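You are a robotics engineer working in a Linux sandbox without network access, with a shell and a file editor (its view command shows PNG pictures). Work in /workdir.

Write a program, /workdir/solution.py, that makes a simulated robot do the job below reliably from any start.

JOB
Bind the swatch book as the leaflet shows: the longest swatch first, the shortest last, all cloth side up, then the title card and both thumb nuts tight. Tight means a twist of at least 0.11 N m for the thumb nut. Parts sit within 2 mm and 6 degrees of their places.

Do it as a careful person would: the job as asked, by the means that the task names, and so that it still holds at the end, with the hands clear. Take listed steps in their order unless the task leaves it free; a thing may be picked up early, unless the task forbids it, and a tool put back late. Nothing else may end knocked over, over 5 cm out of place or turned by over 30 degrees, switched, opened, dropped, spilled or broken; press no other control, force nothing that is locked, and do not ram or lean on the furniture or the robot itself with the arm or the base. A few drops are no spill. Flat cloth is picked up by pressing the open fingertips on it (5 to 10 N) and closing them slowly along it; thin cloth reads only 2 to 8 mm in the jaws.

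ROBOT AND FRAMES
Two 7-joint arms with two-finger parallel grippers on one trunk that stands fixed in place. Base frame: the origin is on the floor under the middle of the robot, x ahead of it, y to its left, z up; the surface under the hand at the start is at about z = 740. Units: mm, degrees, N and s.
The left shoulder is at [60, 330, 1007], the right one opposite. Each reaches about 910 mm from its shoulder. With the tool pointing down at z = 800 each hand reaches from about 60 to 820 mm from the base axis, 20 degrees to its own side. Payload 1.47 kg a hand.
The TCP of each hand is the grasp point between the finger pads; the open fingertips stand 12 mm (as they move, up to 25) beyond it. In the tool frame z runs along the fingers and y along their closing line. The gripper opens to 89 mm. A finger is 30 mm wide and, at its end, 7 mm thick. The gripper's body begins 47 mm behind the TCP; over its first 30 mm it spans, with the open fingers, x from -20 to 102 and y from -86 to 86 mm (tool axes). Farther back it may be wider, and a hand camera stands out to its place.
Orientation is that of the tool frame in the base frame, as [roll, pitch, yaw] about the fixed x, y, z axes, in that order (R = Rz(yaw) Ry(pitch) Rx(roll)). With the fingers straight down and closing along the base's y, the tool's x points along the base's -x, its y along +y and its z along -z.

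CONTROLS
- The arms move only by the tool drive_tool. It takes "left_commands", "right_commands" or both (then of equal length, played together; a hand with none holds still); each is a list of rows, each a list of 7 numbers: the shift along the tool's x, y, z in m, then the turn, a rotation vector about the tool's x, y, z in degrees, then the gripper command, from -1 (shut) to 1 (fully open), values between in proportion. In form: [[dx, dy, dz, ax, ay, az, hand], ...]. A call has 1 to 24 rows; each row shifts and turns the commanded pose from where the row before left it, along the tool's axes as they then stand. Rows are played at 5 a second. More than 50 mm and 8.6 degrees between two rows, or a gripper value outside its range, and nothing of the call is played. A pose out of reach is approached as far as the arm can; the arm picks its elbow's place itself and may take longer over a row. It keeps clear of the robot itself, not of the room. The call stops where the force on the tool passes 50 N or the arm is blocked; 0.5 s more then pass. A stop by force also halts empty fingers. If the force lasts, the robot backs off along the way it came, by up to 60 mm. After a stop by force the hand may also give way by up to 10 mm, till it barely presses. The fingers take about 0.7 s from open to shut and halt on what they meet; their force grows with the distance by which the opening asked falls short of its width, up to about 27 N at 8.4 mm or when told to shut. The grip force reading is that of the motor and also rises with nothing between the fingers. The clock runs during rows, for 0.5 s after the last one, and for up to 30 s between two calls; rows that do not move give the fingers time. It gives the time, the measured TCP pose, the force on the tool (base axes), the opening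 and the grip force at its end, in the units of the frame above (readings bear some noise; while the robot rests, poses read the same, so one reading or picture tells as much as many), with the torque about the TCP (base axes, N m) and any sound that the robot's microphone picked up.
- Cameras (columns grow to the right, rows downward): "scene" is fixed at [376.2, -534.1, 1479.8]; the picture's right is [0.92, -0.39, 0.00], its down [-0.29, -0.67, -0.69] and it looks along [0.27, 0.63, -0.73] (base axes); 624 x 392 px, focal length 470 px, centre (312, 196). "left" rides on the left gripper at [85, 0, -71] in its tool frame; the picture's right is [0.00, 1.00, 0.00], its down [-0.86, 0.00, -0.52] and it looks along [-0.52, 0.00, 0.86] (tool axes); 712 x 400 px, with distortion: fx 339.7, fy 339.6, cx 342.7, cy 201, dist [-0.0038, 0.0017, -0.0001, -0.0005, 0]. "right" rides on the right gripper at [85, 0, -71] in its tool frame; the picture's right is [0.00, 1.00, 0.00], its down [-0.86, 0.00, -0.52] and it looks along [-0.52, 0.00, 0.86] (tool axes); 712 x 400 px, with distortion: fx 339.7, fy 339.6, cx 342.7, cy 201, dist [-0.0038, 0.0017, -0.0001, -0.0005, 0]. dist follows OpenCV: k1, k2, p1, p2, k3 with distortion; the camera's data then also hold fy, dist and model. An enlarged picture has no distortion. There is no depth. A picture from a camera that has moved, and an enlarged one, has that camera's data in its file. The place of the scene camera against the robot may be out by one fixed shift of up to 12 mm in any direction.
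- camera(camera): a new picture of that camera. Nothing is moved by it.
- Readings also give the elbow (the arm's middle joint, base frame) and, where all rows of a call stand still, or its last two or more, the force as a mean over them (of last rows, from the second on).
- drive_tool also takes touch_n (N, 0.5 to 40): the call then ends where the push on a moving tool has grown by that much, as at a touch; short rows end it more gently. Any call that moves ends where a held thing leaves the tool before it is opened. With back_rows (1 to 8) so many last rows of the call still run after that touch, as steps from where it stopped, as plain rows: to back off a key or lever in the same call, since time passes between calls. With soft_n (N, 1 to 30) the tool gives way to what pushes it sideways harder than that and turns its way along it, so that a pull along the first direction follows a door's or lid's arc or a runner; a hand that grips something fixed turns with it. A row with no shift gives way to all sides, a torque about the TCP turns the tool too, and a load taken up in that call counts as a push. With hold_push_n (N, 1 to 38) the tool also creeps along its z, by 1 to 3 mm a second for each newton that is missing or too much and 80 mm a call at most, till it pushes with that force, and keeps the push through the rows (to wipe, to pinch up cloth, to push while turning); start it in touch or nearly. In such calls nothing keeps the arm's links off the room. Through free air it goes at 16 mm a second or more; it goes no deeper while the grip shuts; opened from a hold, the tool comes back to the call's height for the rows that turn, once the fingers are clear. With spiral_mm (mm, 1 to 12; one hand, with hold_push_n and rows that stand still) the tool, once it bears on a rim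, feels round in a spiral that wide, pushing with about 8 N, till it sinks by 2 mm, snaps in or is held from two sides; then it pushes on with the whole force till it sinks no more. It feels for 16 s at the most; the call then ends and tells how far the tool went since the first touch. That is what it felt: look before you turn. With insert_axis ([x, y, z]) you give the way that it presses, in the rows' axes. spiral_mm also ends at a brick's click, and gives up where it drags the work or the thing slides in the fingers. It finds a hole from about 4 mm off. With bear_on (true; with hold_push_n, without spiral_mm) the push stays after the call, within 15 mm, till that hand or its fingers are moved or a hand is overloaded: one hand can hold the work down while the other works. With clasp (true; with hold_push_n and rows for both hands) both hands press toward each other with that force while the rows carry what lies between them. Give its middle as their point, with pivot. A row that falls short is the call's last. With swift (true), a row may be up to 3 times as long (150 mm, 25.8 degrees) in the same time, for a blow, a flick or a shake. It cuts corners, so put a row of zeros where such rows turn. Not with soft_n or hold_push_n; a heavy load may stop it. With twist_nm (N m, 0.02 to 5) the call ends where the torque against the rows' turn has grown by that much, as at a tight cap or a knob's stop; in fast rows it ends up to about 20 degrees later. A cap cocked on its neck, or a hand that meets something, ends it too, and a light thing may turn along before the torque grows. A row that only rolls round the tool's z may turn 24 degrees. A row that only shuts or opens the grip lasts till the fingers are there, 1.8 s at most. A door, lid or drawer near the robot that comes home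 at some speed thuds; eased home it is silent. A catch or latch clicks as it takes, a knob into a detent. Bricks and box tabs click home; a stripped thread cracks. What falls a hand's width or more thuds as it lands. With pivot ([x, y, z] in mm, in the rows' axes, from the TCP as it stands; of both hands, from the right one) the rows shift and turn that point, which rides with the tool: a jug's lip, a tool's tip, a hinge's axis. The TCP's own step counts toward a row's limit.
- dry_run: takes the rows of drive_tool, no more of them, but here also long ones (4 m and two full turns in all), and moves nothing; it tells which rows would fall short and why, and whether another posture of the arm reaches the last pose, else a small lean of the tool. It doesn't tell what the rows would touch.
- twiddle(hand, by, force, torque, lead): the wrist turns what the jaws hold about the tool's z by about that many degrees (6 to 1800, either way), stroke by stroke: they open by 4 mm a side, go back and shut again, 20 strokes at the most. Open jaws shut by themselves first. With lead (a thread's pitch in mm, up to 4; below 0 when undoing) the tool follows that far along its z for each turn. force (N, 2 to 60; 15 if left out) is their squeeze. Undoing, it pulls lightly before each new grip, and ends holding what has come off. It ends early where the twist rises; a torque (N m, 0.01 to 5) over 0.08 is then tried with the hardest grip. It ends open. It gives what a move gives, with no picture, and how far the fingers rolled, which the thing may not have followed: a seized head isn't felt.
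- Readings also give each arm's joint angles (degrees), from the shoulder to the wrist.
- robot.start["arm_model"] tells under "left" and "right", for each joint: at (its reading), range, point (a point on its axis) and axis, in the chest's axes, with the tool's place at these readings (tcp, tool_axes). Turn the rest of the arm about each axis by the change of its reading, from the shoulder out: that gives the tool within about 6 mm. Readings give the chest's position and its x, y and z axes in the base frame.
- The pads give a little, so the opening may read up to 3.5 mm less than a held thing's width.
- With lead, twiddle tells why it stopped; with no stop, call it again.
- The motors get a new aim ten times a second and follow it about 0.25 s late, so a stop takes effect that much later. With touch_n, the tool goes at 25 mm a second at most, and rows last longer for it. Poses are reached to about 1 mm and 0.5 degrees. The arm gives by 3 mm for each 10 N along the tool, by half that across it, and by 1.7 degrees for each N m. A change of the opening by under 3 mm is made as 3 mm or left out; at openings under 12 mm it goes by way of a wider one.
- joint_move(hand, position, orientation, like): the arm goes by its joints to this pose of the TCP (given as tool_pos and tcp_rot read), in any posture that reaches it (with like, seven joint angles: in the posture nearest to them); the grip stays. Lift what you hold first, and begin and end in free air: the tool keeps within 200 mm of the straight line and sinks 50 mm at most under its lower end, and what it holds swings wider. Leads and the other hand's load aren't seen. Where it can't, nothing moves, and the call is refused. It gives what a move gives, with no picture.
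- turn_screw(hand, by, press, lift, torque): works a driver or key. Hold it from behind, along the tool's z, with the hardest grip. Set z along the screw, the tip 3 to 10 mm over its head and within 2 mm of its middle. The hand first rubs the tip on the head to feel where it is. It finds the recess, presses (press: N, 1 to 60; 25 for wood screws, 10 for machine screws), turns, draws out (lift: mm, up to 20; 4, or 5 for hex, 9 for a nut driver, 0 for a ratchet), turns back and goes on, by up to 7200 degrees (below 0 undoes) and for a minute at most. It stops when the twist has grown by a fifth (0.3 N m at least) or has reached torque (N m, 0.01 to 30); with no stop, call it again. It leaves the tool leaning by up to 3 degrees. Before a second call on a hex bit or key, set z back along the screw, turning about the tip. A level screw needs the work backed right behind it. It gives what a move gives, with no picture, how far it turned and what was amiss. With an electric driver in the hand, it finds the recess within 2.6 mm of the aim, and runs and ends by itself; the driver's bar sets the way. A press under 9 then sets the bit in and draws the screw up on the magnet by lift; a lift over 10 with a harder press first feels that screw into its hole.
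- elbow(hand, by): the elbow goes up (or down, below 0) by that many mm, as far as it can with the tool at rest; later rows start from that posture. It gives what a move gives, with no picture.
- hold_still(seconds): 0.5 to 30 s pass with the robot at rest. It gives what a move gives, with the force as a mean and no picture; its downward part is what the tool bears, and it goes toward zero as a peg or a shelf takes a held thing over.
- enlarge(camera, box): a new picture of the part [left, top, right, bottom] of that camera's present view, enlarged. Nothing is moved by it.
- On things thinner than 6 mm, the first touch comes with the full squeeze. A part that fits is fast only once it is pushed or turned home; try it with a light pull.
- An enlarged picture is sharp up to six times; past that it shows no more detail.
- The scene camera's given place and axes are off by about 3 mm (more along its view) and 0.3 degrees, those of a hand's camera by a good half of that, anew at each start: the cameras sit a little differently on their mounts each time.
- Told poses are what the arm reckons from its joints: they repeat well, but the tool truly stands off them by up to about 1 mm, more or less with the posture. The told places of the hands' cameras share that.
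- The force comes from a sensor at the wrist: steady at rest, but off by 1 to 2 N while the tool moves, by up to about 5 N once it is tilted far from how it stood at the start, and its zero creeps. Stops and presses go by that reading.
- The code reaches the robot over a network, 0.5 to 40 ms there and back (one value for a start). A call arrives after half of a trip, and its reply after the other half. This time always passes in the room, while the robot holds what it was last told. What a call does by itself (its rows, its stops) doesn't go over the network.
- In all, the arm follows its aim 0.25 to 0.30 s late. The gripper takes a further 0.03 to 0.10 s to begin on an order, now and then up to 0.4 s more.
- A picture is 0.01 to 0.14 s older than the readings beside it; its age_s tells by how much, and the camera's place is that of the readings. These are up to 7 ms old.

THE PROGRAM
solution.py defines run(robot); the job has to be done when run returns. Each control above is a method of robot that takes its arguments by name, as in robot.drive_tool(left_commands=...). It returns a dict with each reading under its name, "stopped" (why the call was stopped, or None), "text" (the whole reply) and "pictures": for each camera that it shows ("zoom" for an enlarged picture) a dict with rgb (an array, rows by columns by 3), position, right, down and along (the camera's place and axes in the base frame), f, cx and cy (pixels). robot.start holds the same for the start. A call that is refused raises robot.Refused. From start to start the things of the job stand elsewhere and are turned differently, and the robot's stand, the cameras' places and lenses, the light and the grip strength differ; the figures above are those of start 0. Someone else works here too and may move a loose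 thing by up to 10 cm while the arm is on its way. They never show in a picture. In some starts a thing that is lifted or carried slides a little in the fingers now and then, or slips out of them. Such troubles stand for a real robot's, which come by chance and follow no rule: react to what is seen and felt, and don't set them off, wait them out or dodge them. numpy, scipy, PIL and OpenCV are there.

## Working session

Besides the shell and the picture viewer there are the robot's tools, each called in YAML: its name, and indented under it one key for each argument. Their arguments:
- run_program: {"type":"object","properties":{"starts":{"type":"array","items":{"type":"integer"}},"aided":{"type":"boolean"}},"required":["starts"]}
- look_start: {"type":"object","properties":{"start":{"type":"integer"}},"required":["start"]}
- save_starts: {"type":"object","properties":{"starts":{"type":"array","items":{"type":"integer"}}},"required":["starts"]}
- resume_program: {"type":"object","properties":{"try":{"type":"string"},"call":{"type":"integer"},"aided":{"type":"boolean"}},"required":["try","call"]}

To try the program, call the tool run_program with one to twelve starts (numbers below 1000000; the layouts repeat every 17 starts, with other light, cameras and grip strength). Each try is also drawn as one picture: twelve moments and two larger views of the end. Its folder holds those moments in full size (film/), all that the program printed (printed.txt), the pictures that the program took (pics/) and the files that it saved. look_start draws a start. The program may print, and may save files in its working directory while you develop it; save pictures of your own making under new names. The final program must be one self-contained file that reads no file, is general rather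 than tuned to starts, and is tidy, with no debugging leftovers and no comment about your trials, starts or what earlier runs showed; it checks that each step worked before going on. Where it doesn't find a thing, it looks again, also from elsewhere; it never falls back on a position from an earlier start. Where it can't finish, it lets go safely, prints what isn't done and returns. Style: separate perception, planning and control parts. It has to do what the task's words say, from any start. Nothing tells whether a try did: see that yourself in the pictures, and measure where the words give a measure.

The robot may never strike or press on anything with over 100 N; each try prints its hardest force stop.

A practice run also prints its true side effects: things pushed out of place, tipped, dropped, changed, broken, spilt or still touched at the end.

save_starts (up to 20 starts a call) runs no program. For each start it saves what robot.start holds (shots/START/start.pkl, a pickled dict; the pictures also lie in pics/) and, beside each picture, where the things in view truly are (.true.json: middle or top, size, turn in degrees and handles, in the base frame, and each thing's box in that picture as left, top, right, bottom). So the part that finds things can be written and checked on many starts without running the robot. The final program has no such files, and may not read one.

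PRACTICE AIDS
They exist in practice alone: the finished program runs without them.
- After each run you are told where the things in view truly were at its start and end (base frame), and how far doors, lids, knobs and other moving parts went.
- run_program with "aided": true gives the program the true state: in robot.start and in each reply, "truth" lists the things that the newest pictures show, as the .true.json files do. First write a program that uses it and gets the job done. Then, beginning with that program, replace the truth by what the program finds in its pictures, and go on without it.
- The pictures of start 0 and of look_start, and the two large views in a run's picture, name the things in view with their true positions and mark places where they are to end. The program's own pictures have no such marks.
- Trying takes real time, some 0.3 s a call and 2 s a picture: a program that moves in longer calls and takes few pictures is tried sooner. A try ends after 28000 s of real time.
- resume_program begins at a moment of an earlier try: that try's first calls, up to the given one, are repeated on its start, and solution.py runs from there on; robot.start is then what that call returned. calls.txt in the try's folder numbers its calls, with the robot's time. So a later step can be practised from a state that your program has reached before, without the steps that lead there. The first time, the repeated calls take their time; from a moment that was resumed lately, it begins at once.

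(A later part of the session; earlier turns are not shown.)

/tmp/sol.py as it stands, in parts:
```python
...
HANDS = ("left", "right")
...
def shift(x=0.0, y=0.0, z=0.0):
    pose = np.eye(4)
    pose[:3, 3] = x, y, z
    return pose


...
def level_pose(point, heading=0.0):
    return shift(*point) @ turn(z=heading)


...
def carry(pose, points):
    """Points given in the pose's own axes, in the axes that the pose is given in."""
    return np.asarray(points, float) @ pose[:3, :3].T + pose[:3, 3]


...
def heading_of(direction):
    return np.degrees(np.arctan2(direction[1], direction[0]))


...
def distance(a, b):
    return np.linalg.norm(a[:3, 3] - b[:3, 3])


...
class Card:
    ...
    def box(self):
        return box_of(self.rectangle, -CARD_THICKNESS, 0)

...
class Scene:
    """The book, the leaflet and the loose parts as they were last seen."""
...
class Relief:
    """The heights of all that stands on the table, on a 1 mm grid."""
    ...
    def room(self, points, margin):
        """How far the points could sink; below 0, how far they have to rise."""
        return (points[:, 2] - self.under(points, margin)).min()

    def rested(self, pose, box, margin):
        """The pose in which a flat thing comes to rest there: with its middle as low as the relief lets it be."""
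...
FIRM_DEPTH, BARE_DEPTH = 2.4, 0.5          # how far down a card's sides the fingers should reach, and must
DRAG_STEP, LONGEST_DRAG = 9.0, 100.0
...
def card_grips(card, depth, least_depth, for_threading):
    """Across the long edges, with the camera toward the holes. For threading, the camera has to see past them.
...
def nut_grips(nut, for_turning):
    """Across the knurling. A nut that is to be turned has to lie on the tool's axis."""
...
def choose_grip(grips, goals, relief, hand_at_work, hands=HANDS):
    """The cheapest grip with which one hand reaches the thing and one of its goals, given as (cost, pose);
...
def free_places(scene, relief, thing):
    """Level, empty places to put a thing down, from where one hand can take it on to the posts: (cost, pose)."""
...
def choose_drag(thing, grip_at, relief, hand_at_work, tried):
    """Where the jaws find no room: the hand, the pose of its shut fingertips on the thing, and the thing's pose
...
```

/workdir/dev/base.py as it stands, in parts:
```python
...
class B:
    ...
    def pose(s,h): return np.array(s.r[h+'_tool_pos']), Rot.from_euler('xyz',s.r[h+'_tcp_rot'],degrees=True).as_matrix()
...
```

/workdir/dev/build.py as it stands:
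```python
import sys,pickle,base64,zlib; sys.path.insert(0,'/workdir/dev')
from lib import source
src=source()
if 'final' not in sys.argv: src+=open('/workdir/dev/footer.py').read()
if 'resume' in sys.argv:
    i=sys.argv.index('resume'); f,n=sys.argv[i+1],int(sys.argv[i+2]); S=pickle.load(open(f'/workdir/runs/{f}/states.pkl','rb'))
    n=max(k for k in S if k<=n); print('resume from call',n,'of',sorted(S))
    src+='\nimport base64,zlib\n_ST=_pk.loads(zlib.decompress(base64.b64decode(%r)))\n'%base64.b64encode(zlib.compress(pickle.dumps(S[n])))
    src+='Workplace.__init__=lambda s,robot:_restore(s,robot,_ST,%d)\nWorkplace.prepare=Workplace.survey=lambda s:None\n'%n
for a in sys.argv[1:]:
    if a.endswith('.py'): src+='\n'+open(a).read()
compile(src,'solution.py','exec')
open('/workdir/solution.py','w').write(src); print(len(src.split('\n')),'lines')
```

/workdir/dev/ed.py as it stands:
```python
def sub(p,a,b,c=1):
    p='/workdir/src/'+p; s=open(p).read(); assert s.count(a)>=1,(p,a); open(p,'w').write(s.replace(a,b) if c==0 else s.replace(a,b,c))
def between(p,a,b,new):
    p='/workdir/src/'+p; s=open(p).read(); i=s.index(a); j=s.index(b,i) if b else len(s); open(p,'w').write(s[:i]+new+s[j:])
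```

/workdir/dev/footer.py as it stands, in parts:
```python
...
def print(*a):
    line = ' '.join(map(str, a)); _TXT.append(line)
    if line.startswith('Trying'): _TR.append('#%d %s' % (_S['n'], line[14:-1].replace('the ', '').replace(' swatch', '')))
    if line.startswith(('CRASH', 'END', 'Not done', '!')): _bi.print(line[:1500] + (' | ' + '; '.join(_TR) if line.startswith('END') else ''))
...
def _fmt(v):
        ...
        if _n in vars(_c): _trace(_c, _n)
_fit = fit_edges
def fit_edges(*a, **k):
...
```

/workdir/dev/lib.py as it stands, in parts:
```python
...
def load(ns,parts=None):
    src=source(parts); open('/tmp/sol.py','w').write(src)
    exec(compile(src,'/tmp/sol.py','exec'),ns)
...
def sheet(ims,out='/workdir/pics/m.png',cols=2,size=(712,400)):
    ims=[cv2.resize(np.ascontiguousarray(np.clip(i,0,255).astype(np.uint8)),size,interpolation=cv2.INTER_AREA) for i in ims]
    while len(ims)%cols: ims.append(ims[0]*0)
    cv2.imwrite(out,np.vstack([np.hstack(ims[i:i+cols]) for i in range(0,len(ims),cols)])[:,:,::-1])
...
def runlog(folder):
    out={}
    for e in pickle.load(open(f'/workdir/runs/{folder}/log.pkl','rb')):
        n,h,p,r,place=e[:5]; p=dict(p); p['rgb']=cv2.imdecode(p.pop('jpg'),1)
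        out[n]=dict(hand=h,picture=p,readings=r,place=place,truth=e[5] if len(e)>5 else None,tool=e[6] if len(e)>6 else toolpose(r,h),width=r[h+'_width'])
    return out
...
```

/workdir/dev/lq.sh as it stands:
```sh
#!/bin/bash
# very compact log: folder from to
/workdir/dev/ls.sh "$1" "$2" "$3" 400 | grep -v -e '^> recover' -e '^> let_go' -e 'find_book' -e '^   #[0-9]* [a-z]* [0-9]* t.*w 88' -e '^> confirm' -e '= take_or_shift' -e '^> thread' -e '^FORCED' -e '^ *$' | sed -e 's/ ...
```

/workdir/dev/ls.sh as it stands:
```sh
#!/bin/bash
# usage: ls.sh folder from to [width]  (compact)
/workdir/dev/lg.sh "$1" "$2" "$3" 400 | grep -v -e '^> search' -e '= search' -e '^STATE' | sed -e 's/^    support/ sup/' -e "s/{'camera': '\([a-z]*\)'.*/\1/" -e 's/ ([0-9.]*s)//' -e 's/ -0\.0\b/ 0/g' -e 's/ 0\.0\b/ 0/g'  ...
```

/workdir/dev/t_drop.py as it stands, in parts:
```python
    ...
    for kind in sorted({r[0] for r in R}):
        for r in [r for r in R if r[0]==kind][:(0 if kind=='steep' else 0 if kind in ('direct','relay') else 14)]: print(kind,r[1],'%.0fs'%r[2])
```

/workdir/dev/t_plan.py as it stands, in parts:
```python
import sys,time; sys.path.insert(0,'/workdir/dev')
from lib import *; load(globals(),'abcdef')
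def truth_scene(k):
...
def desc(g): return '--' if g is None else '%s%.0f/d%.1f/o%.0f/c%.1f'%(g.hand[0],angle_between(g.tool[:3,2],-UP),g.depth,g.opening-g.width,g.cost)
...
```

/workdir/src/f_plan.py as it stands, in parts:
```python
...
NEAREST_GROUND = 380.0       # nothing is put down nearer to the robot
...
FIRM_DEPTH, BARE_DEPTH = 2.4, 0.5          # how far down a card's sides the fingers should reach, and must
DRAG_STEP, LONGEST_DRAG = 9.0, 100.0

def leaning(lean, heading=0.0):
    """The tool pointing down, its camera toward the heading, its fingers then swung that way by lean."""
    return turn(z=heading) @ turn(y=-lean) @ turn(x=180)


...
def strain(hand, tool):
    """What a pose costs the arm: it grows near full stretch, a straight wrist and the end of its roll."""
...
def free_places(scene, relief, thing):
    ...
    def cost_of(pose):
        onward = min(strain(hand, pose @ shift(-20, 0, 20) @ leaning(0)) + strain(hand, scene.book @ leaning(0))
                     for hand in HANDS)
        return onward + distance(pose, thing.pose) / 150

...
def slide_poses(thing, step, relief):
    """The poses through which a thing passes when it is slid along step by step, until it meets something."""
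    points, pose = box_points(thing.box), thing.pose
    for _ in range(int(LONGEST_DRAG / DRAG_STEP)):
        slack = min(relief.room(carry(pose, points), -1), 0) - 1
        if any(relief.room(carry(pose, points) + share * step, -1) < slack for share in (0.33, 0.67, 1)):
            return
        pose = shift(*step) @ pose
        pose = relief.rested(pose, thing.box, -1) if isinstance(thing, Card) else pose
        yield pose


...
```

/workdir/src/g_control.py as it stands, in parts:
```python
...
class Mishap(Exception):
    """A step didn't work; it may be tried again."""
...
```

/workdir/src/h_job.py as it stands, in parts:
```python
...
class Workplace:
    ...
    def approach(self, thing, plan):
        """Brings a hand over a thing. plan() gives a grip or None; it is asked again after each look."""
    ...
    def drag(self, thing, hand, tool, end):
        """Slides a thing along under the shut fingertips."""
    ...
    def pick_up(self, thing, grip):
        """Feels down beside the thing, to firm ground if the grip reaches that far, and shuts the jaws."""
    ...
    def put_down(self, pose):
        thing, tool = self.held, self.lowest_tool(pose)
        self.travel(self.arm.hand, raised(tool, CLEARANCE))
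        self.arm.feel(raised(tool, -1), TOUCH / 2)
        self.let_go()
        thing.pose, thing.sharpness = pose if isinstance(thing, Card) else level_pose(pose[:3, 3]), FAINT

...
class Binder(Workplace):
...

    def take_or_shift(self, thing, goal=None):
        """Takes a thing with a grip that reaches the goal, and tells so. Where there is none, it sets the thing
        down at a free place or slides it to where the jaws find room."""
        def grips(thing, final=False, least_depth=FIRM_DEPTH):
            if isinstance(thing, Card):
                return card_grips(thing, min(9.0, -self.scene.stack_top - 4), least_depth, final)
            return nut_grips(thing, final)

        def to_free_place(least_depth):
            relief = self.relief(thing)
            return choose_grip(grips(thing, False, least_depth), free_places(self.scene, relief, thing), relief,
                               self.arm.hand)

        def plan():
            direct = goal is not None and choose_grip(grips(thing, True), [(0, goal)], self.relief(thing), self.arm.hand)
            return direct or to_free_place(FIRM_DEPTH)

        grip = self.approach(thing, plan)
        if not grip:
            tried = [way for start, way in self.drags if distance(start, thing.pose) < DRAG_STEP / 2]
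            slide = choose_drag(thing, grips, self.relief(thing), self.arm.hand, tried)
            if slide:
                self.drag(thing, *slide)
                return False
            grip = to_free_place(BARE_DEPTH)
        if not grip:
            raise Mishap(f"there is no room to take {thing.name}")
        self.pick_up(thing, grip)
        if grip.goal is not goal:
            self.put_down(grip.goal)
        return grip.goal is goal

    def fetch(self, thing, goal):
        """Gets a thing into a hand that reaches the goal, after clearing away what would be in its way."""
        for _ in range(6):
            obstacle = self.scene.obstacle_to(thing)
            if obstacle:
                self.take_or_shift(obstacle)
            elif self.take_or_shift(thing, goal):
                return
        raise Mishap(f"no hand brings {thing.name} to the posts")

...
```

```bash
cd /workdir && cat > /tmp/d.py <<'E'
import sys; sys.path.insert(0,'/workdir/dev')
from t_plan import *
def make(seed):
    rng=np.random.default_rng(seed); k=seed%17; sc=truth_scene(k); sc.cards.sort(key=lambda c:-c.length)
    n=int(rng.integers(0,10))
    for card in sc.cards[:n]: card.pose=sc.next_seat; sc.bound.append(card)
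    sc.cards=sc.cards[n:]; card=sc.cards[0]
    a,b=card.pose[:3,3],carry(sc.book,(-28,0,0)); p=a+(b-a)*rng.uniform(0.05,1); p[0]=min(p[0],b[0]+rng.uniform(0,30)); p[:2]+=rng.normal(0,5,2)
    card.pose=level_pose(p,rng.normal(0,4)); r0=Relief(sc,(card,))
    for _ in range(3): card.pose=r0.rested(card.pose,card.box,0)
    return sc,card
ims=[]
for seed in map(int,sys.argv[1:]):
    sc,card=make(seed); r=Relief(sc,(card,),berth=1.5); fp=free_places(sc,r,card)
    g=choose_grip(card_grips(card,9,FIRM_DEPTH,False),None,r,'left')
    print(seed,sc.book[:2,3],len(fp),[(round(c,1),p[:2,3].round(),round(heading_of(p[:3,0]))) for c,p in fp[:2]+fp[-1:]],desc(g))
    H=Relief(sc).widened[0]; im=cv2.applyColorMap(np.clip((H-738)*7,0,255).astype(np.uint8),cv2.COLORMAP_JET)
    o=(carry(card.pose,card.box)[:,:2]-Relief.LOW)[:,::-1].astype(np.int32); cv2.polylines(im,[cv2.convexHull(o)],True,(255,255,255),1)
    x,y=(card.pose[:2,3]-Relief.LOW).astype(int); im=np.ascontiguousarray(im[x-260:x+100,y-200:y+200][::-1,::-1]); cv2.putText(im,str(seed),(5,22),0,0.8,(255,255,255),2); ims.append(im)
sheet(ims,cols=4,size=(400,360))
E
python /tmp/d.py 21 23 87 98 101 144 174 241
```

```text
21 [664. 184.] 0 [] l10/d9.0/o14/c1.5
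23 [664.  84.] 0 [] l1/d4.7/o10/c8.6
87 [664. 134.] 24 [(np.float64(3.7), array([634., -41.]), 0), (np.float64(3.8), array([614., -41.]), 0), (np.float64(6.0), array([734., 509.]), 0)] --
98 [664. 184.] 0 [] --
101 [664. 184.] 0 [] r0/d3.0/o8/c12.3
144 [664. 184.] 0 [] r0/d2.8/o6/c15.4
174 [664. 184.] 0 [] --
241 [664. 184.] 3 [(np.float64(3.7), array([634.,   9.]), 0), (np.float64(3.9), array([634., -16.]), 0), (np.float64(0.3), array([629.,  74.]), -1)] --
```

View /workdir/pics/m.png

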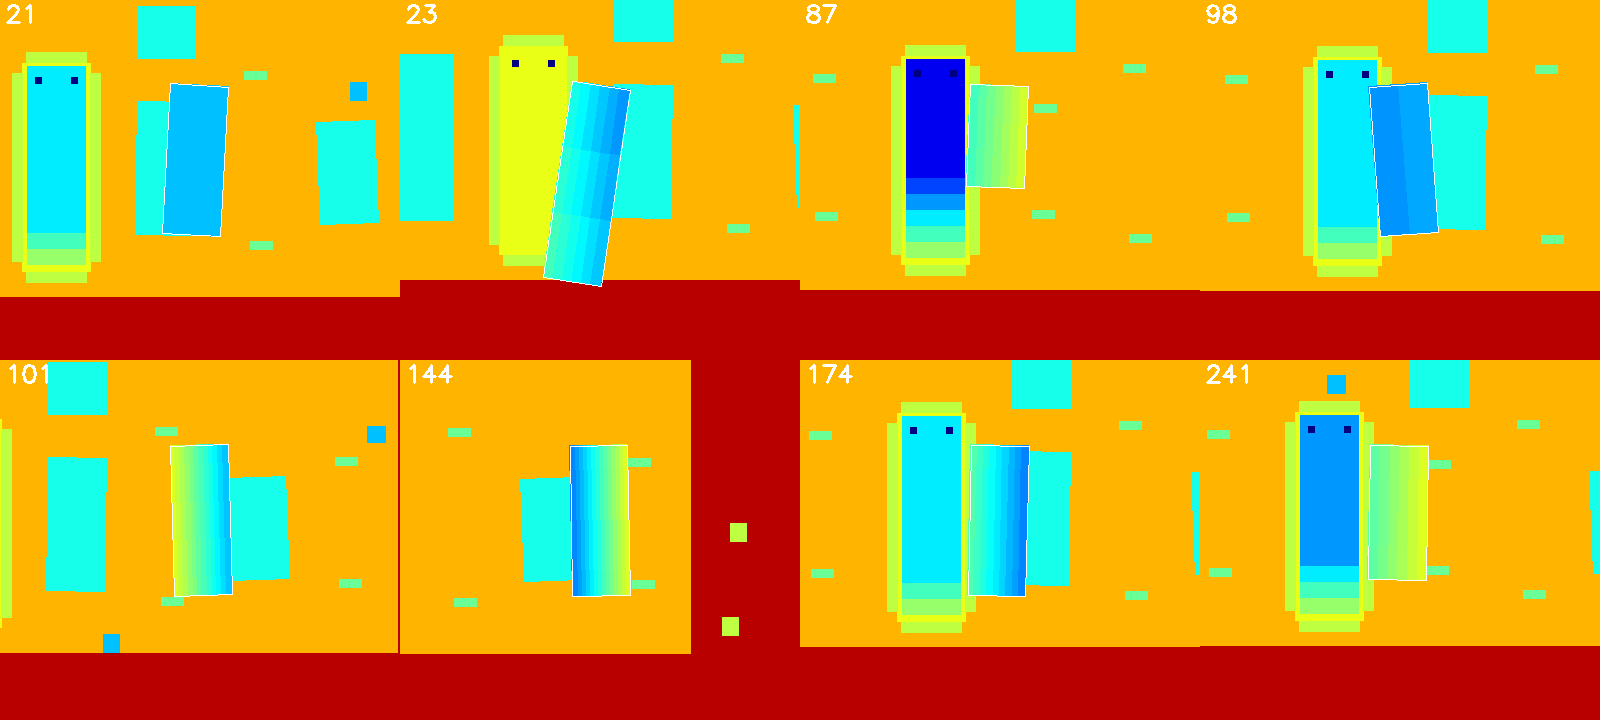

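```bash
cd /workdir && cat > /tmp/e3.py <<'E'
import sys; sys.path.insert(0,'/workdir/dev')
from ed import *
sub('f_plan.py','''        onward = min(strain(hand, pose @ shift(-20, 0, 20) @ leaning(0)) + strain(hand, scene.book @ leaning(0))
                     for hand in HANDS)
''','''        onward = min(sum(strain(hand, at @ shift(-20, 0, 20) @ leaning(lean)) for at in (pose, scene.book)) + lean / 5
                     for hand, lean in product(HANDS, (0, 15, 30) if is_card else (0,)))
''')
sub('f_plan.py','LONGEST_DRAG = 9.0, 100.0','LONGEST_DRAG = 9.0, 150.0')
sub('f_plan.py','''        pose = shift(*step) @ pose
''','''        pose = shift(*step) @ pose
        if carry(pose, thing.box.mean(0))[0] < NEAREST_GROUND:
            return
''')
E
python /tmp/e3.py && sed -i "s/0 if kind in ('direct','relay') else 14/0 if kind in ('direct','relay') else 3 if 'drag' in kind else 14/" dev/t_drop.py && time OMP_NUM_THREADS=1 timeout 570 python dev/t_drop.py 300; python - <<'E'
import json,glob
for k in (0,1,2):
    T=json.load(open(f'/workdir/shots/{k}/pics/000_scene.true.json'))
    print([ (t['name'],t['centre'],t['size']) for t in T['things'] if not t['name'].endswith(('swatch','card','nut'))], [k for k in T if k!='things'])
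E
```

```text
Counter({'direct': 160, 'relay': 72, 'drag+direct': 36, 'drag+relay': 17, 'steep': 12, 'none': 3})
max time 21.844513276000015 1.5325050437866665
drag+direct 4 k4 L86 rel[-63.  85. -38.] [ 0.  0. -0.] way[16.  9.  0.] l0/d3.0/o14/c6.9 1s
drag+direct 18 k1 L70 rel[-25.  64. -35.] [-6.  0.  4.] way[ 0. 36. -3.] l0/d3.0/o14/c6.9 5s
drag+direct 29 k12 L52 rel[-13. -53. -23.] [33.  0. -1.] way[ 72.   3. -13.] l12/d3.0/o14/c8.5 7s
drag+relay 5 k5 L102 rel[-31. -48. -26.] [25. -0.  0.] way[-91.  -1.   4.] beh48 ask0 home r20/d5.6/o14/c11.2 12s
drag+relay 9 k9 L134 rel[-29. -69. -36.] [ 6.  0. -2.] way[-81.   0.  -0.] beh123 ask0 home l5/d8.6/o8/c7.3 10s
drag+relay 32 k15 L70 rel[-13.  78. -34.] [ 9.  0. -7.] way[16.  9.  1.] beh59 ask11 home l0/d3.0/o14/c9.7 3s
none 138 k2 L102 rel[-39. -66. -35.] [ 5. -0.  4.] -- 3s
none 190 k3 L150 rel[ -30. -337.  -31.] [14.  0.  0.] -- 1s
none 241 k3 L134 rel[-30. -69. -36.] [ 5.  0. -1.] -- 4s
[('book back', [628.0, 134.0, 770.0], [68.0, 208.0, 42.0]), ('swatch work board', [659.0, 134.0, 748.0], [860.0, 320.0, 17.0])] ['time_s']
[('book back', [578.0, 134.0, 770.0], [68.0, 208.0, 42.0]), ('swatch work board', [609.0, 134.0, 748.0], [860.0, 320.0, 17.0])] ['time_s']
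[('book back', [578.0, 134.0, 770.0], [68.0, 208.0, 42.0]), ('swatch work board', [609.0, 134.0, 748.0], [860.0, 320.0, 17.0])] ['time_s']
real	4m18.372s
user	7m44.598s
sys	0m0.860s
```

```bash
cd /workdir && cat > /tmp/e4.py <<'E'
import sys; sys.path.insert(0,'/workdir/dev')
from ed import *
between('h_job.py','    def take_or_shift(','    def fetch(','''    def take_or_shift(self, thing, goal=None):
        """Takes a thing with a grip that reaches the goal, and tells so. Where there is none, it sets the thing
        down at a free place or slides it to where the jaws find room."""
        def grip_for(goals, pose, relief, final=False, least_depth=FIRM_DEPTH):
            there, depth = replace(thing, pose=pose), min(9.0, -self.scene.stack_top - 4)
            grips = card_grips(there, depth, least_depth, final) if isinstance(thing, Card) else nut_grips(there, final)
            return choose_grip(grips, goals, relief, self.arm.hand)

        def plan():
            relief = self.relief(thing)
            direct = goal is not None and grip_for([(0, goal)], thing.pose, relief, final=True)
            return direct or grip_for(free_places(self.scene, relief, thing), thing.pose, relief)

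        grip = self.approach(thing, plan)
        if not grip:
            relief = self.relief(thing)
            places = free_places(self.scene, relief, thing)
            tried = [way for start, way in self.drags if distance(start, thing.pose) < DRAG_STEP / 2]
            slide = choose_drag(thing, lambda pose: grip_for(places, pose, relief), relief, self.arm.hand, tried)
            if slide:
                self.drag(thing, *slide)
                return False
            grip = grip_for(places, thing.pose, relief, least_depth=BARE_DEPTH)
        if not grip:
            raise Mishap(f"there is no room to take {thing.name}")
        self.pick_up(thing, grip)
        if grip.goal is not goal:
            self.put_down(grip.goal)
        return grip.goal is goal

''')
E
python /tmp/e4.py && python - <<'E'
s=open('/workdir/dev/footer.py').read()
s=s.replace("_fit = fit_edges","_settled = Scene.settled\ndef _st(s, v, c):\n    r = _settled(s, v, c); print('  = settled', _fmt(r) if r is not c.pose else 'AS SEEN'); return r\nScene.settled = _st\n_fit = fit_edges")
open('/workdir/dev/footer.py','w').write(s)
E
python dev/build.py dev/x_drop.py
```

```text
1983 lines
```

run_program:
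  starts: [13,2,5,6]
  aided: true

```text
start 13: the program ran to its end; ended at 692 s after 469 calls; force stops 0; side effects: none; picture: runs/022_start13/film.png
truly, at the start (base frame, mm): red swatch middle [584.0, -18.0, 758.0], turned -88.0 degrees; green swatch middle [592.0, 476.0, 758.0], turned -91.0 degrees; cream swatch middle [590.0, 294.0, 758.0], turned -89.0 degrees; blue swatch middle [578.0, -197.0, 758.0], turned -88.0 degrees; yellow swatch middle [576.0, 75.0, 758.0], turned -91.0 degrees; purple swatch middle [574.0, 564.0, 758.0], turned -89.0 degrees; teal swatch middle [572.0, -107.0, 758.0], turned -88.0 degrees; orange swatch middle [525.0, 385.0, 758.0], turned -91.0 degrees; pink swatch middle [663.0, 384.0, 758.0], turned -89.0 degrees; title card middle [712.0, 74.0, 758.0], turned -90.0 degrees; thumb nut middle [584.0, -323.0, 747.0], turned -37.0 degrees; thumb nut middle [851.0, -104.0, 747.0], turned 167.0 degrees; book back middle [578.0, 184.0, 770.0], turned -90.0 degrees; swatch work board middle [609.0, 184.0, 748.0], turned -90.0 degrees
truly, at the end (base frame, mm): red swatch middle [579.0, 186.0, 754.0], turned -91.0 degrees; green swatch middle [587.0, 186.0, 757.0], turned -91.0 degrees; cream swatch middle [595.0, 185.0, 760.0], turned -90.0 degrees; blue swatch middle [603.0, 184.0, 763.0], turned -90.0 degrees; yellow swatch middle [612.0, 184.0, 766.0], turned -89.0 degrees; purple swatch middle [620.0, 185.0, 769.0], turned -90.0 degrees; teal swatch middle [628.0, 184.0, 772.0], turned -89.0 degrees; orange swatch middle [636.0, 184.0, 775.0], turned -90.0 degrees; pink swatch middle [644.0, 185.0, 778.0], turned -90.0 degrees; title card middle [652.0, 184.0, 781.0], turned -90.0 degrees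; thumb nut middle [584.0, -323.0, 747.0], turned -37.0 degrees; thumb nut middle [851.0, -104.0, 747.0], turned 167.0 degrees
END 469 calls | #30 DROP 198; #44 DROP 198; #60 jaws missed a thumb nut; #71 jaws missed a thumb nut; #86 there is no room to take 134 mm; #90 title card is no longer where it was; #111 left hand lost its load; #180 DROP 166; #197 166 mm is no longer where it was; #210 166 mm is no longer where it was; #223 166 mm is no longer where it was; #234 jaws missed 166 mm; #248 jaws missed 166 mm; #316 DROP 118; #329 DROP 118; #382 DROP 86 ; #410 DROP 70 ; #437 DROP tit; #463 title card doesn't lie on stack

start 2: the program ran to its end; ended at 451 s after 264 calls; force stops 0; side effects: none; picture: runs/022_start2/film.png
truly, at the start (base frame, mm): red swatch middle [584.0, -68.0, 758.0], turned -88.0 degrees; green swatch middle [592.0, 426.0, 758.0], turned -91.0 degrees; cream swatch middle [590.0, 244.0, 758.0], turned -89.0 degrees; blue swatch middle [578.0, -247.0, 758.0], turned -88.0 degrees; yellow swatch middle [576.0, 25.0, 758.0], turned -91.0 degrees; purple swatch middle [574.0, 514.0, 758.0], turned -89.0 degrees; teal swatch middle [572.0, -157.0, 758.0], turned -88.0 degrees; orange swatch middle [525.0, 335.0, 758.0], turned -91.0 degrees; pink swatch middle [663.0, 334.0, 758.0], turned -89.0 degrees; title card middle [712.0, 24.0, 758.0], turned -90.0 degrees; thumb nut middle [669.0, -289.0, 756.0], turned -101.0 degrees; thumb nut middle [587.0, -295.0, 756.0], turned -107.0 degrees; book back middle [578.0, 134.0, 770.0], turned -90.0 degrees; swatch work board middle [609.0, 134.0, 748.0], turned -90.0 degrees
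truly, at the end (base frame, mm): red swatch middle [578.0, 134.0, 754.0], turned -90.0 degrees; green swatch middle [587.0, 133.0, 757.0], turned -90.0 degrees; cream swatch middle [595.0, 133.0, 760.0], turned -90.0 degrees; blue swatch middle [602.0, 132.0, 763.0], turned -89.0 degrees; yellow swatch middle [610.0, 133.0, 766.0], turned -89.0 degrees; purple swatch middle [587.0, 170.0, 765.0], turned -89.0 degrees; teal swatch middle [572.0, -157.0, 758.0], turned -88.0 degrees; orange swatch middle [525.0, 334.0, 758.0], turned -91.0 degrees; pink swatch middle [663.0, 334.0, 758.0], turned -90.0 degrees; title card middle [712.0, 24.0, 758.0], turned -90.0 degrees; thumb nut middle [669.0, -289.0, 756.0], turned -101.0 degrees; thumb nut middle [587.0, -295.0, 756.0], turned -107.0 degrees
Not done, because there is no room to take the 118 mm swatch. Left to do: bind the 118 mm swatch, bind the 102 mm swatch, bind the 86 mm swatch, bind the 70 mm swatch, bind the title card, make the right nut tight, make the left nut tight.
END 264 calls | #29 DROP 198; #76 jaws missed 166 mm; #90 DROP 166; #133 DROP 134; #146 DROP 134; #174 DROP 118; #199 DROP 118; #216 118 mm is no longer where it was; #231 118 mm is no longer where it was; #235 there is no room to take 118 mm; #239 there is no room to take 118 mm; #243 there is no room to take 118 mm; #247 there is no room to take 118 mm; #251 there is no room to take 118 mm; #255 there is no room to take 118 mm; #259 there is no room to take 118 mm; #263 there is no room to take 118 mm

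start 5: the program ran to its end; ended at 182 s after 104 calls; force stops 0; side effects: none; picture: runs/022_start5/film.png
truly, at the start (base frame, mm): red swatch middle [584.0, 82.0, 758.0], turned -88.0 degrees; green swatch middle [592.0, 576.0, 758.0], turned -91.0 degrees; cream swatch middle [590.0, 394.0, 758.0], turned -89.0 degrees; blue swatch middle [578.0, -97.0, 758.0], turned -88.0 degrees; yellow swatch middle [576.0, 175.0, 758.0], turned -91.0 degrees; purple swatch middle [574.0, 664.0, 758.0], turned -89.0 degrees; teal swatch middle [572.0, -7.0, 758.0], turned -88.0 degrees; orange swatch middle [525.0, 485.0, 758.0], turned -91.0 degrees; pink swatch middle [663.0, 484.0, 758.0], turned -89.0 degrees; title card middle [712.0, 174.0, 758.0], turned -90.0 degrees; thumb nut middle [665.0, -17.0, 756.0], turned 27.0 degrees; thumb nut middle [450.0, 168.0, 756.0], turned -58.0 degrees; book back middle [578.0, 284.0, 770.0], turned -90.0 degrees; swatch work board middle [609.0, 284.0, 748.0], turned -90.0 degrees
truly, at the end (base frame, mm): red swatch middle [579.0, 285.0, 754.0], turned -91.0 degrees; green swatch middle [561.0, 481.0, 761.0], turned -92.0 degrees; cream swatch middle [590.0, 394.0, 758.0], turned -89.0 degrees; blue swatch middle [578.0, -97.0, 758.0], turned -88.0 degrees; yellow swatch middle [576.0, 175.0, 758.0], turned -91.0 degrees; purple swatch middle [574.0, 664.0, 758.0], turned -89.0 degrees; teal swatch middle [572.0, -7.0, 758.0], turned -88.0 degrees; orange swatch middle [525.0, 485.0, 758.0], turned -91.0 degrees; pink swatch middle [663.0, 484.0, 758.0], turned -89.0 degrees; title card middle [712.0, 174.0, 758.0], turned -90.0 degrees; thumb nut middle [665.0, -17.0, 756.0], turned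 27.0 degrees; book back middle [578.0, 284.0, 770.0], turned -90.0 degrees; swatch work board middle [609.0, 284.0, 748.0], turned -90.0 degrees
Not done, because there is no room to take a thumb nut. Left to do: bind the 182 mm swatch, bind the 166 mm swatch, bind the 150 mm swatch, bind the 134 mm swatch, bind the 118 mm swatch, bind the 102 mm swatch, bind the 86 mm swatch, bind the 70 mm swatch, bind the title card, make the right nut tight, make the left nut tight.
END 104 calls | #44 DROP 182; #57 DROP 182; #67 there is no room to take a thumb nut; #71 there is no room to take a thumb nut; #75 there is no room to take a thumb nut; #79 there is no room to take a thumb nut; #83 there is no room to take a thumb nut; #87 there is no room to take a thumb nut; #91 there is no room to take a thumb nut; #95 there is no room to take a thumb nut; #99 there is no room to take a thumb nut; #103 there is no room to take a thumb nut

start 6: the program ran to its end; ended at 277 s after 173 calls; force stops 0; side effects: none; picture: runs/022_start6/film.png
truly, at the start (base frame, mm): red swatch middle [584.0, -118.0, 758.0], turned -88.0 degrees; green swatch middle [592.0, 375.0, 758.0], turned -91.0 degrees; cream swatch middle [590.0, 194.0, 758.0], turned -90.0 degrees; blue swatch middle [578.0, -297.0, 758.0], turned -88.0 degrees; yellow swatch middle [576.0, -25.0, 758.0], turned -91.0 degrees; purple swatch middle [574.0, 464.0, 758.0], turned -90.0 degrees; teal swatch middle [572.0, -207.0, 758.0], turned -88.0 degrees; orange swatch middle [525.0, 285.0, 758.0], turned -91.0 degrees; pink swatch middle [663.0, 284.0, 758.0], turned -89.0 degrees; title card middle [712.0, -26.0, 758.0], turned -90.0 degrees; thumb nut middle [664.0, -329.0, 756.0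], turned 87.0 degrees; thumb nut middle [742.0, -263.0, 756.0], turned 58.0 degrees; book back middle [578.0, 84.0, 770.0], turned -90.0 degrees; swatch work board middle [609.0, 84.0, 748.0], turned -90.0 degrees
truly, at the end (base frame, mm): red swatch middle [580.0, 83.0, 754.0], turned -90.0 degrees; green swatch middle [587.0, 85.0, 757.0], turned -90.0 degrees; cream swatch middle [595.0, 84.0, 760.0], turned -90.0 degrees; blue swatch middle [577.0, -61.0, 757.0], turned -88.0 degrees; yellow swatch middle [576.0, -25.0, 761.0], turned -91.0 degrees; purple swatch middle [574.0, 464.0, 758.0], turned -90.0 degrees; teal swatch middle [572.0, -207.0, 758.0], turned -89.0 degrees; orange swatch middle [525.0, 285.0, 758.0], turned -91.0 degrees; pink swatch middle [663.0, 284.0, 758.0], turned -90.0 degrees; title card middle [712.0, -26.0, 758.0], turned -90.0 degrees
Not done, because there is no room to take the 150 mm swatch. Left to do: bind the 150 mm swatch, bind the 134 mm swatch, bind the 118 mm swatch, bind the 102 mm swatch, bind the 86 mm swatch, bind the 70 mm swatch, bind the title card, make the right nut tight, make the left nut tight.
END 173 calls | #36 DROP 198; #65 DROP 182; #124 DROP 150; #132 134 mm is no longer where it was; #136 there is no room to take 150 mm; #140 there is no room to take 150 mm; #144 there is no room to take 150 mm; #148 there is no room to take 150 mm; #152 there is no room to take 150 mm; #156 there is no room to take 150 mm; #160 there is no room to take 150 mm; #164 there is no room to take 150 mm; #168 there is no room to take 150 mm; #172 there is no room to take 150 mm
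```

```bash
cd /workdir && dev/lq.sh 022_start5 56 68 190 | head -30; grep -n "find_nuts" runs/022_start5/log.txt | sed -n 1,40p | grep -v '\[\]' | cut -c1-200 | tail -6; echo; dev/lq.sh 022_start6 122 137 190; echo; dev/lq.sh 022_start2 197 236 170
```

```text
#56 L 3 [600.5 415.2 798.5] [179.9 -5.8 -1.4] F [0.1 0.1 -0.7] w 70.0  
#57 L 2 [600.7 414.0 798.7] [179.9 -5.9 -1.5] F [0.1 0.5 -0.3] w 0  
Trying again: DROP 182.
#58 L 2 [600.7 414.0 798.7] [179.9 -5.9 -1.5] F [0.1 0.4 -0.4] w 72.0  
#59 L 2 [600.4 413.6 839.2] [179.9 -5.9 -1.6] F [0.1 0.3 -0.1] w 72.0  
#61 joint_move L {'hand': 'left' 'position': [329.6 499.5 999.4] 'orientation': [179.8 -0.2 0.1] 'like': [0.0 15.0 0 115.0 0 50.0 0]} [329.3 499.5 999.6] [180.0 -0.2 0] F [0.0 0.3 -0.2] w 88
#63 pic   = loc 5 -> <665.1 282.9 790.8|-0.0 -0.1 0.1> sup 1.00
> bind Card(182 <637.9 412.9 784.9|-0.1 0.1 -1.5>)
#65 pic > take Nut(
#67 pic   = locate_nut 9 -> <665.9 253.1 759.8|174.9 89.9 174.3>
  = choose_drag Nut(<665.9 253.1 759.8|174.9 89.9 174.3>) L [] -> None
Trying again: there is no room to take a thumb nut.
40:  = find_nuts 756.60 -> [Nut(<664.61 -18.16 756.10|0.0 0.0 0.0>)] (0.0s)
46:  = find_nuts 756.60 -> [Nut(<666.02 -19.14 756.10|0.0 0.0 0.0>), Nut(<450.63 166.87 756.10|0.0 0.0 0.0>)] (0.1s)
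51:  = find_nuts 756.60 -> [Nut(<449.81 165.96 756.10|0.0 0.0 0.0>)] (0.0s)
78:  = find_nuts 756.60 -> [Nut(<665.34 -17.82 756.10|0.0 0.0 0.0>)] (0.1s)
145:  = find_nuts 756.60 -> [Nut(<449.87 165.22 756.10|0.0 0.0 0.0>), Nut(<661.00 253.44 760.60|0.0 0.0 0.0>)] (0.1s)
184:  = find_nuts 756.60 -> [Nut(<448.35 165.98 756.10|0.0 0.0 0.0>), Nut(<659.70 253.44 761.10|0.0 0.0 0.0>)] (0.1s)

#122 R 2 [605.4 -296.8 774.1] [-179.9 -6.0 1.1] F [-0.1 -0.4 0.4] w 58.0  
#123 R 10 [603.4 14.1 796.8] [179.8 -5.9 0.5] F [0.1 0.1 0.1] w 69.9  
#124 R 2 [602.5 14.6 796.8] [179.8 -5.9 0.5] F [0.0 -0.1 0.1] w 0  
Trying again: DROP 150.
#125 R 2 [602.9 14.8 797.1] [179.8 -5.9 0.4] F [0.0 -0.2 0.2] w 72.0  
#126 R 2 [602.7 14.7 837.2] [179.8 -6.0 0.4] F [-0.3 -0.3 0.1] w 72.0  
#128 pic   = loc 5 -> <664.5 82.8 790.2|-0.0 -0.1 -0.2> sup 0.95
> bind Card(150 <635.7 14.8 782.5|-0.2 0.1 0.5>)
#130 pic > take Card(134
#132 pic   = loc 9 -> None sup 0.68
Trying again: the 134 mm swatch is no longer where it was.
#134 pic   = loc 5 -> <664.5 82.7 790.2|-0.0 -0.1 -0.2> sup 0.94
> bind Card(150 <637.9 -60.3 757.1|10.9 -0.2 1.4>)
> take Card(150
#136 pic   = loc 9 -> <638.1 -60.4 757.8|11.3 0 1.3> sup 1.00
  = settled <637.6 -60.4 756.2|8.9 0 1.3>
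  = choose_drag Card(150 <637.6 -60.4 756.2|8.9 0 1.3>) R [] -> None
Trying again: there is no room to take the 150 mm swatch.

#197 L 2 [587.0 515.2 774.3] [-179.9 -5.8 1.0] F [-0.1 -0.3 0.3] w 58.0  
#198 L 13 [602.2 134.3 816.1] [179.9 -6.1 0.2] F [-0.2 0 0.2] w 70.0  
#199 L 2 [602.2 134.5 816.1] [179.9 -6.1 0.2] F [-0.2 0 0.2] w 0  
Trying again: DROP 118.
#200 L 2 [602.2 134.5 816.1] [179.9 -6.1 0.2] F [-0.2 0 0.2] w 72.0  
#201 L 2 [601.7 134.1 856.3] [179.8 -6.2 0.2] F [-0.4 -0.2 0.2] w 72.0  
#203 pic   = loc 5 -> None sup 0.71
  = loc 2 -> <666.2 134.8 790.3|0.0 -0.1 0.2> sup 0.71
> bind Card(118 <635.5 134.5 801.8|-0.1 -0.1 0.2>)
#205 pic > take Card(118
#207 pic   = loc 9 -> <633.7 172.0 766.1|-31.3 -0.4 -0.1> sup 1.00
  = settled <633.7 172.0 766.2|-30.5 -0.1 -0.3>
  = choose_drag Card(118 <633.7 172.0 766.2|-30.5 -0.1 -0.3>) L [] -> [left <588.7 171.4 790.7|180.0 0 0> <633.7 233.4 751.9|0.0 0 -0.3>]
> drag Card(118 <633.7 172.0 766.2|-30.5 -0.1 -0.3>) L <588.7 171.4 790.7|180.0 0 0> <633.7 233.4 751.9|0.0 0 -0.3>
#209 L 2 [588.7 171.4 836.0] [180.0 -0.3 0.1] F [0.1 -0.1 0.3] w 0  
#210 L 2 [588.2 171.9 796.3] [-180.0 0.4 0.1] F [-0.1 0.1 0.1] w 0  
#211 L feel3 [588.5 171.9 792.8] [-180.0 0.4 0.1] F [0.0 0 0.4] w 0 STOP row 4 
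#212 L {'hold_push_n': 6.0} [589.5 228.9 773.3] [179.5 0 -0.2] F [-0.6 -4.2 5.3] w 0  
#213 L 2 [588.4 233.0 778.1] [-179.9 0.1 -0.1] F [-0.1 -0.2 0.3] w 0  
#214 L 2 [589.0 233.0 818.4] [-179.9 0 -0.1] F [-0.1 -0.1 0.1] w 0  
> take Card(118
#216 pic   = loc 9 -> None sup 0.26
Trying again: the 118 mm swatch is no longer where it was.
#218 pic   = loc 5 -> None sup 0.70
  = loc 2 -> <665.8 135.0 790.4|0.0 -0.1 0.2> sup 0.70
> bind Card(118 <633.7 233.4 751.9|0.0 0 -0.3>)
#220 pic > take Card(118
#222 pic   = loc 9 -> <634.8 171.5 766.1|-30.8 -0.3 -0.2> sup 1.00
  = settled <634.9 171.5 766.2|-30.4 -0.1 -0.3>
  = choose_drag Card(118 <634.9 171.5 766.2|-30.4 -0.1 -0.3>) L [.] -> [left <589.9 171.0 790.7|180.0 0 0> <598.8 171.9 767.2|-26.8 -1.4 0.4>]
> drag Card(118 <634.9 171.5 766.2|-30.4 -0.1 -0.3>) L <589.9 171.0 790.7|180.0 0 0> <598.8 171.9 767.2|-26.8 -1.4 0.4>
#224 L 2 [589.2 171.1 835.9] [-180.0 -0.1 0.2] F [0.0 -0.4 0.2] w 0  
#225 L 2 [589.7 170.8 796.5] [180.0 0.2 -0.3] F [0.0 -0.3 0.2] w 0  
#226 L feel3 [590.2 170.9 793.0] [180.0 0.1 -0.3] F [0.1 0.7 1.0] w 0 STOP row 4 
#227 L {'hold_push_n': 6.0} [556.7 172.2 790.9] [-180.0 -0.3 0.3] F [2.4 2.0 3.8] w 0  
#228 L 2 [553.2 171.1 795.9] [-180.0 -0.2 -0.2] F [0.1 0 0.4] w 0  
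#229 L 2 [553.6 170.8 836.4] [-180.0 -0.1 -0.1] F [0.1 0.1 0.3] w 0  
> take Card(118
#231 pic   = loc 9 -> None sup 0.53
Trying again: the 118 mm swatch is no longer where it was.
#233 pic   = loc 5 -> <665.6 135.0 790.3|0.0 -0.1 0.3> sup 0.78
> bind Card(118 <631.9 171.0 765.6|-29.2 -1.2 1.0>)
> take Card(118
#235 pic   = loc 9 -> <632.1 171.3 765.4|-29.9 -0.3 0.9> sup 1.00
  = settled <632.1 171.3 765.5|-28.9 -0.1 0.8>
  = choose_drag Card(118 <632.1 171.3 765.5|-28.9 -0.1 0.8>) L [. .] -> None
Trying again: there is no room to take the 118 mm swatch.
```

```bash
cd /workdir && python - <<'E'
import sys; sys.path.insert(0,'/workdir/dev')
from lib import *
ims=[]
for f,ns in (('022_start5',(63,65,67)),('022_start6',(130,132,136)),('022_start2',(205,216,235))):
    L=runlog(f)
    for n in [min(L,key=lambda k:abs(k-a)) for a in ns]:
        im=np.ascontiguousarray(np.clip(L[n]['picture']['rgb']*1.25,0,255).astype(np.uint8)); cv2.putText(im,f[9:]+':'+str(n),(5,22),0,0.8,(255,0,0),2); ims.append(im)
sheet(ims,cols=3,size=(534,300))
E
```

```text
(no output)
```

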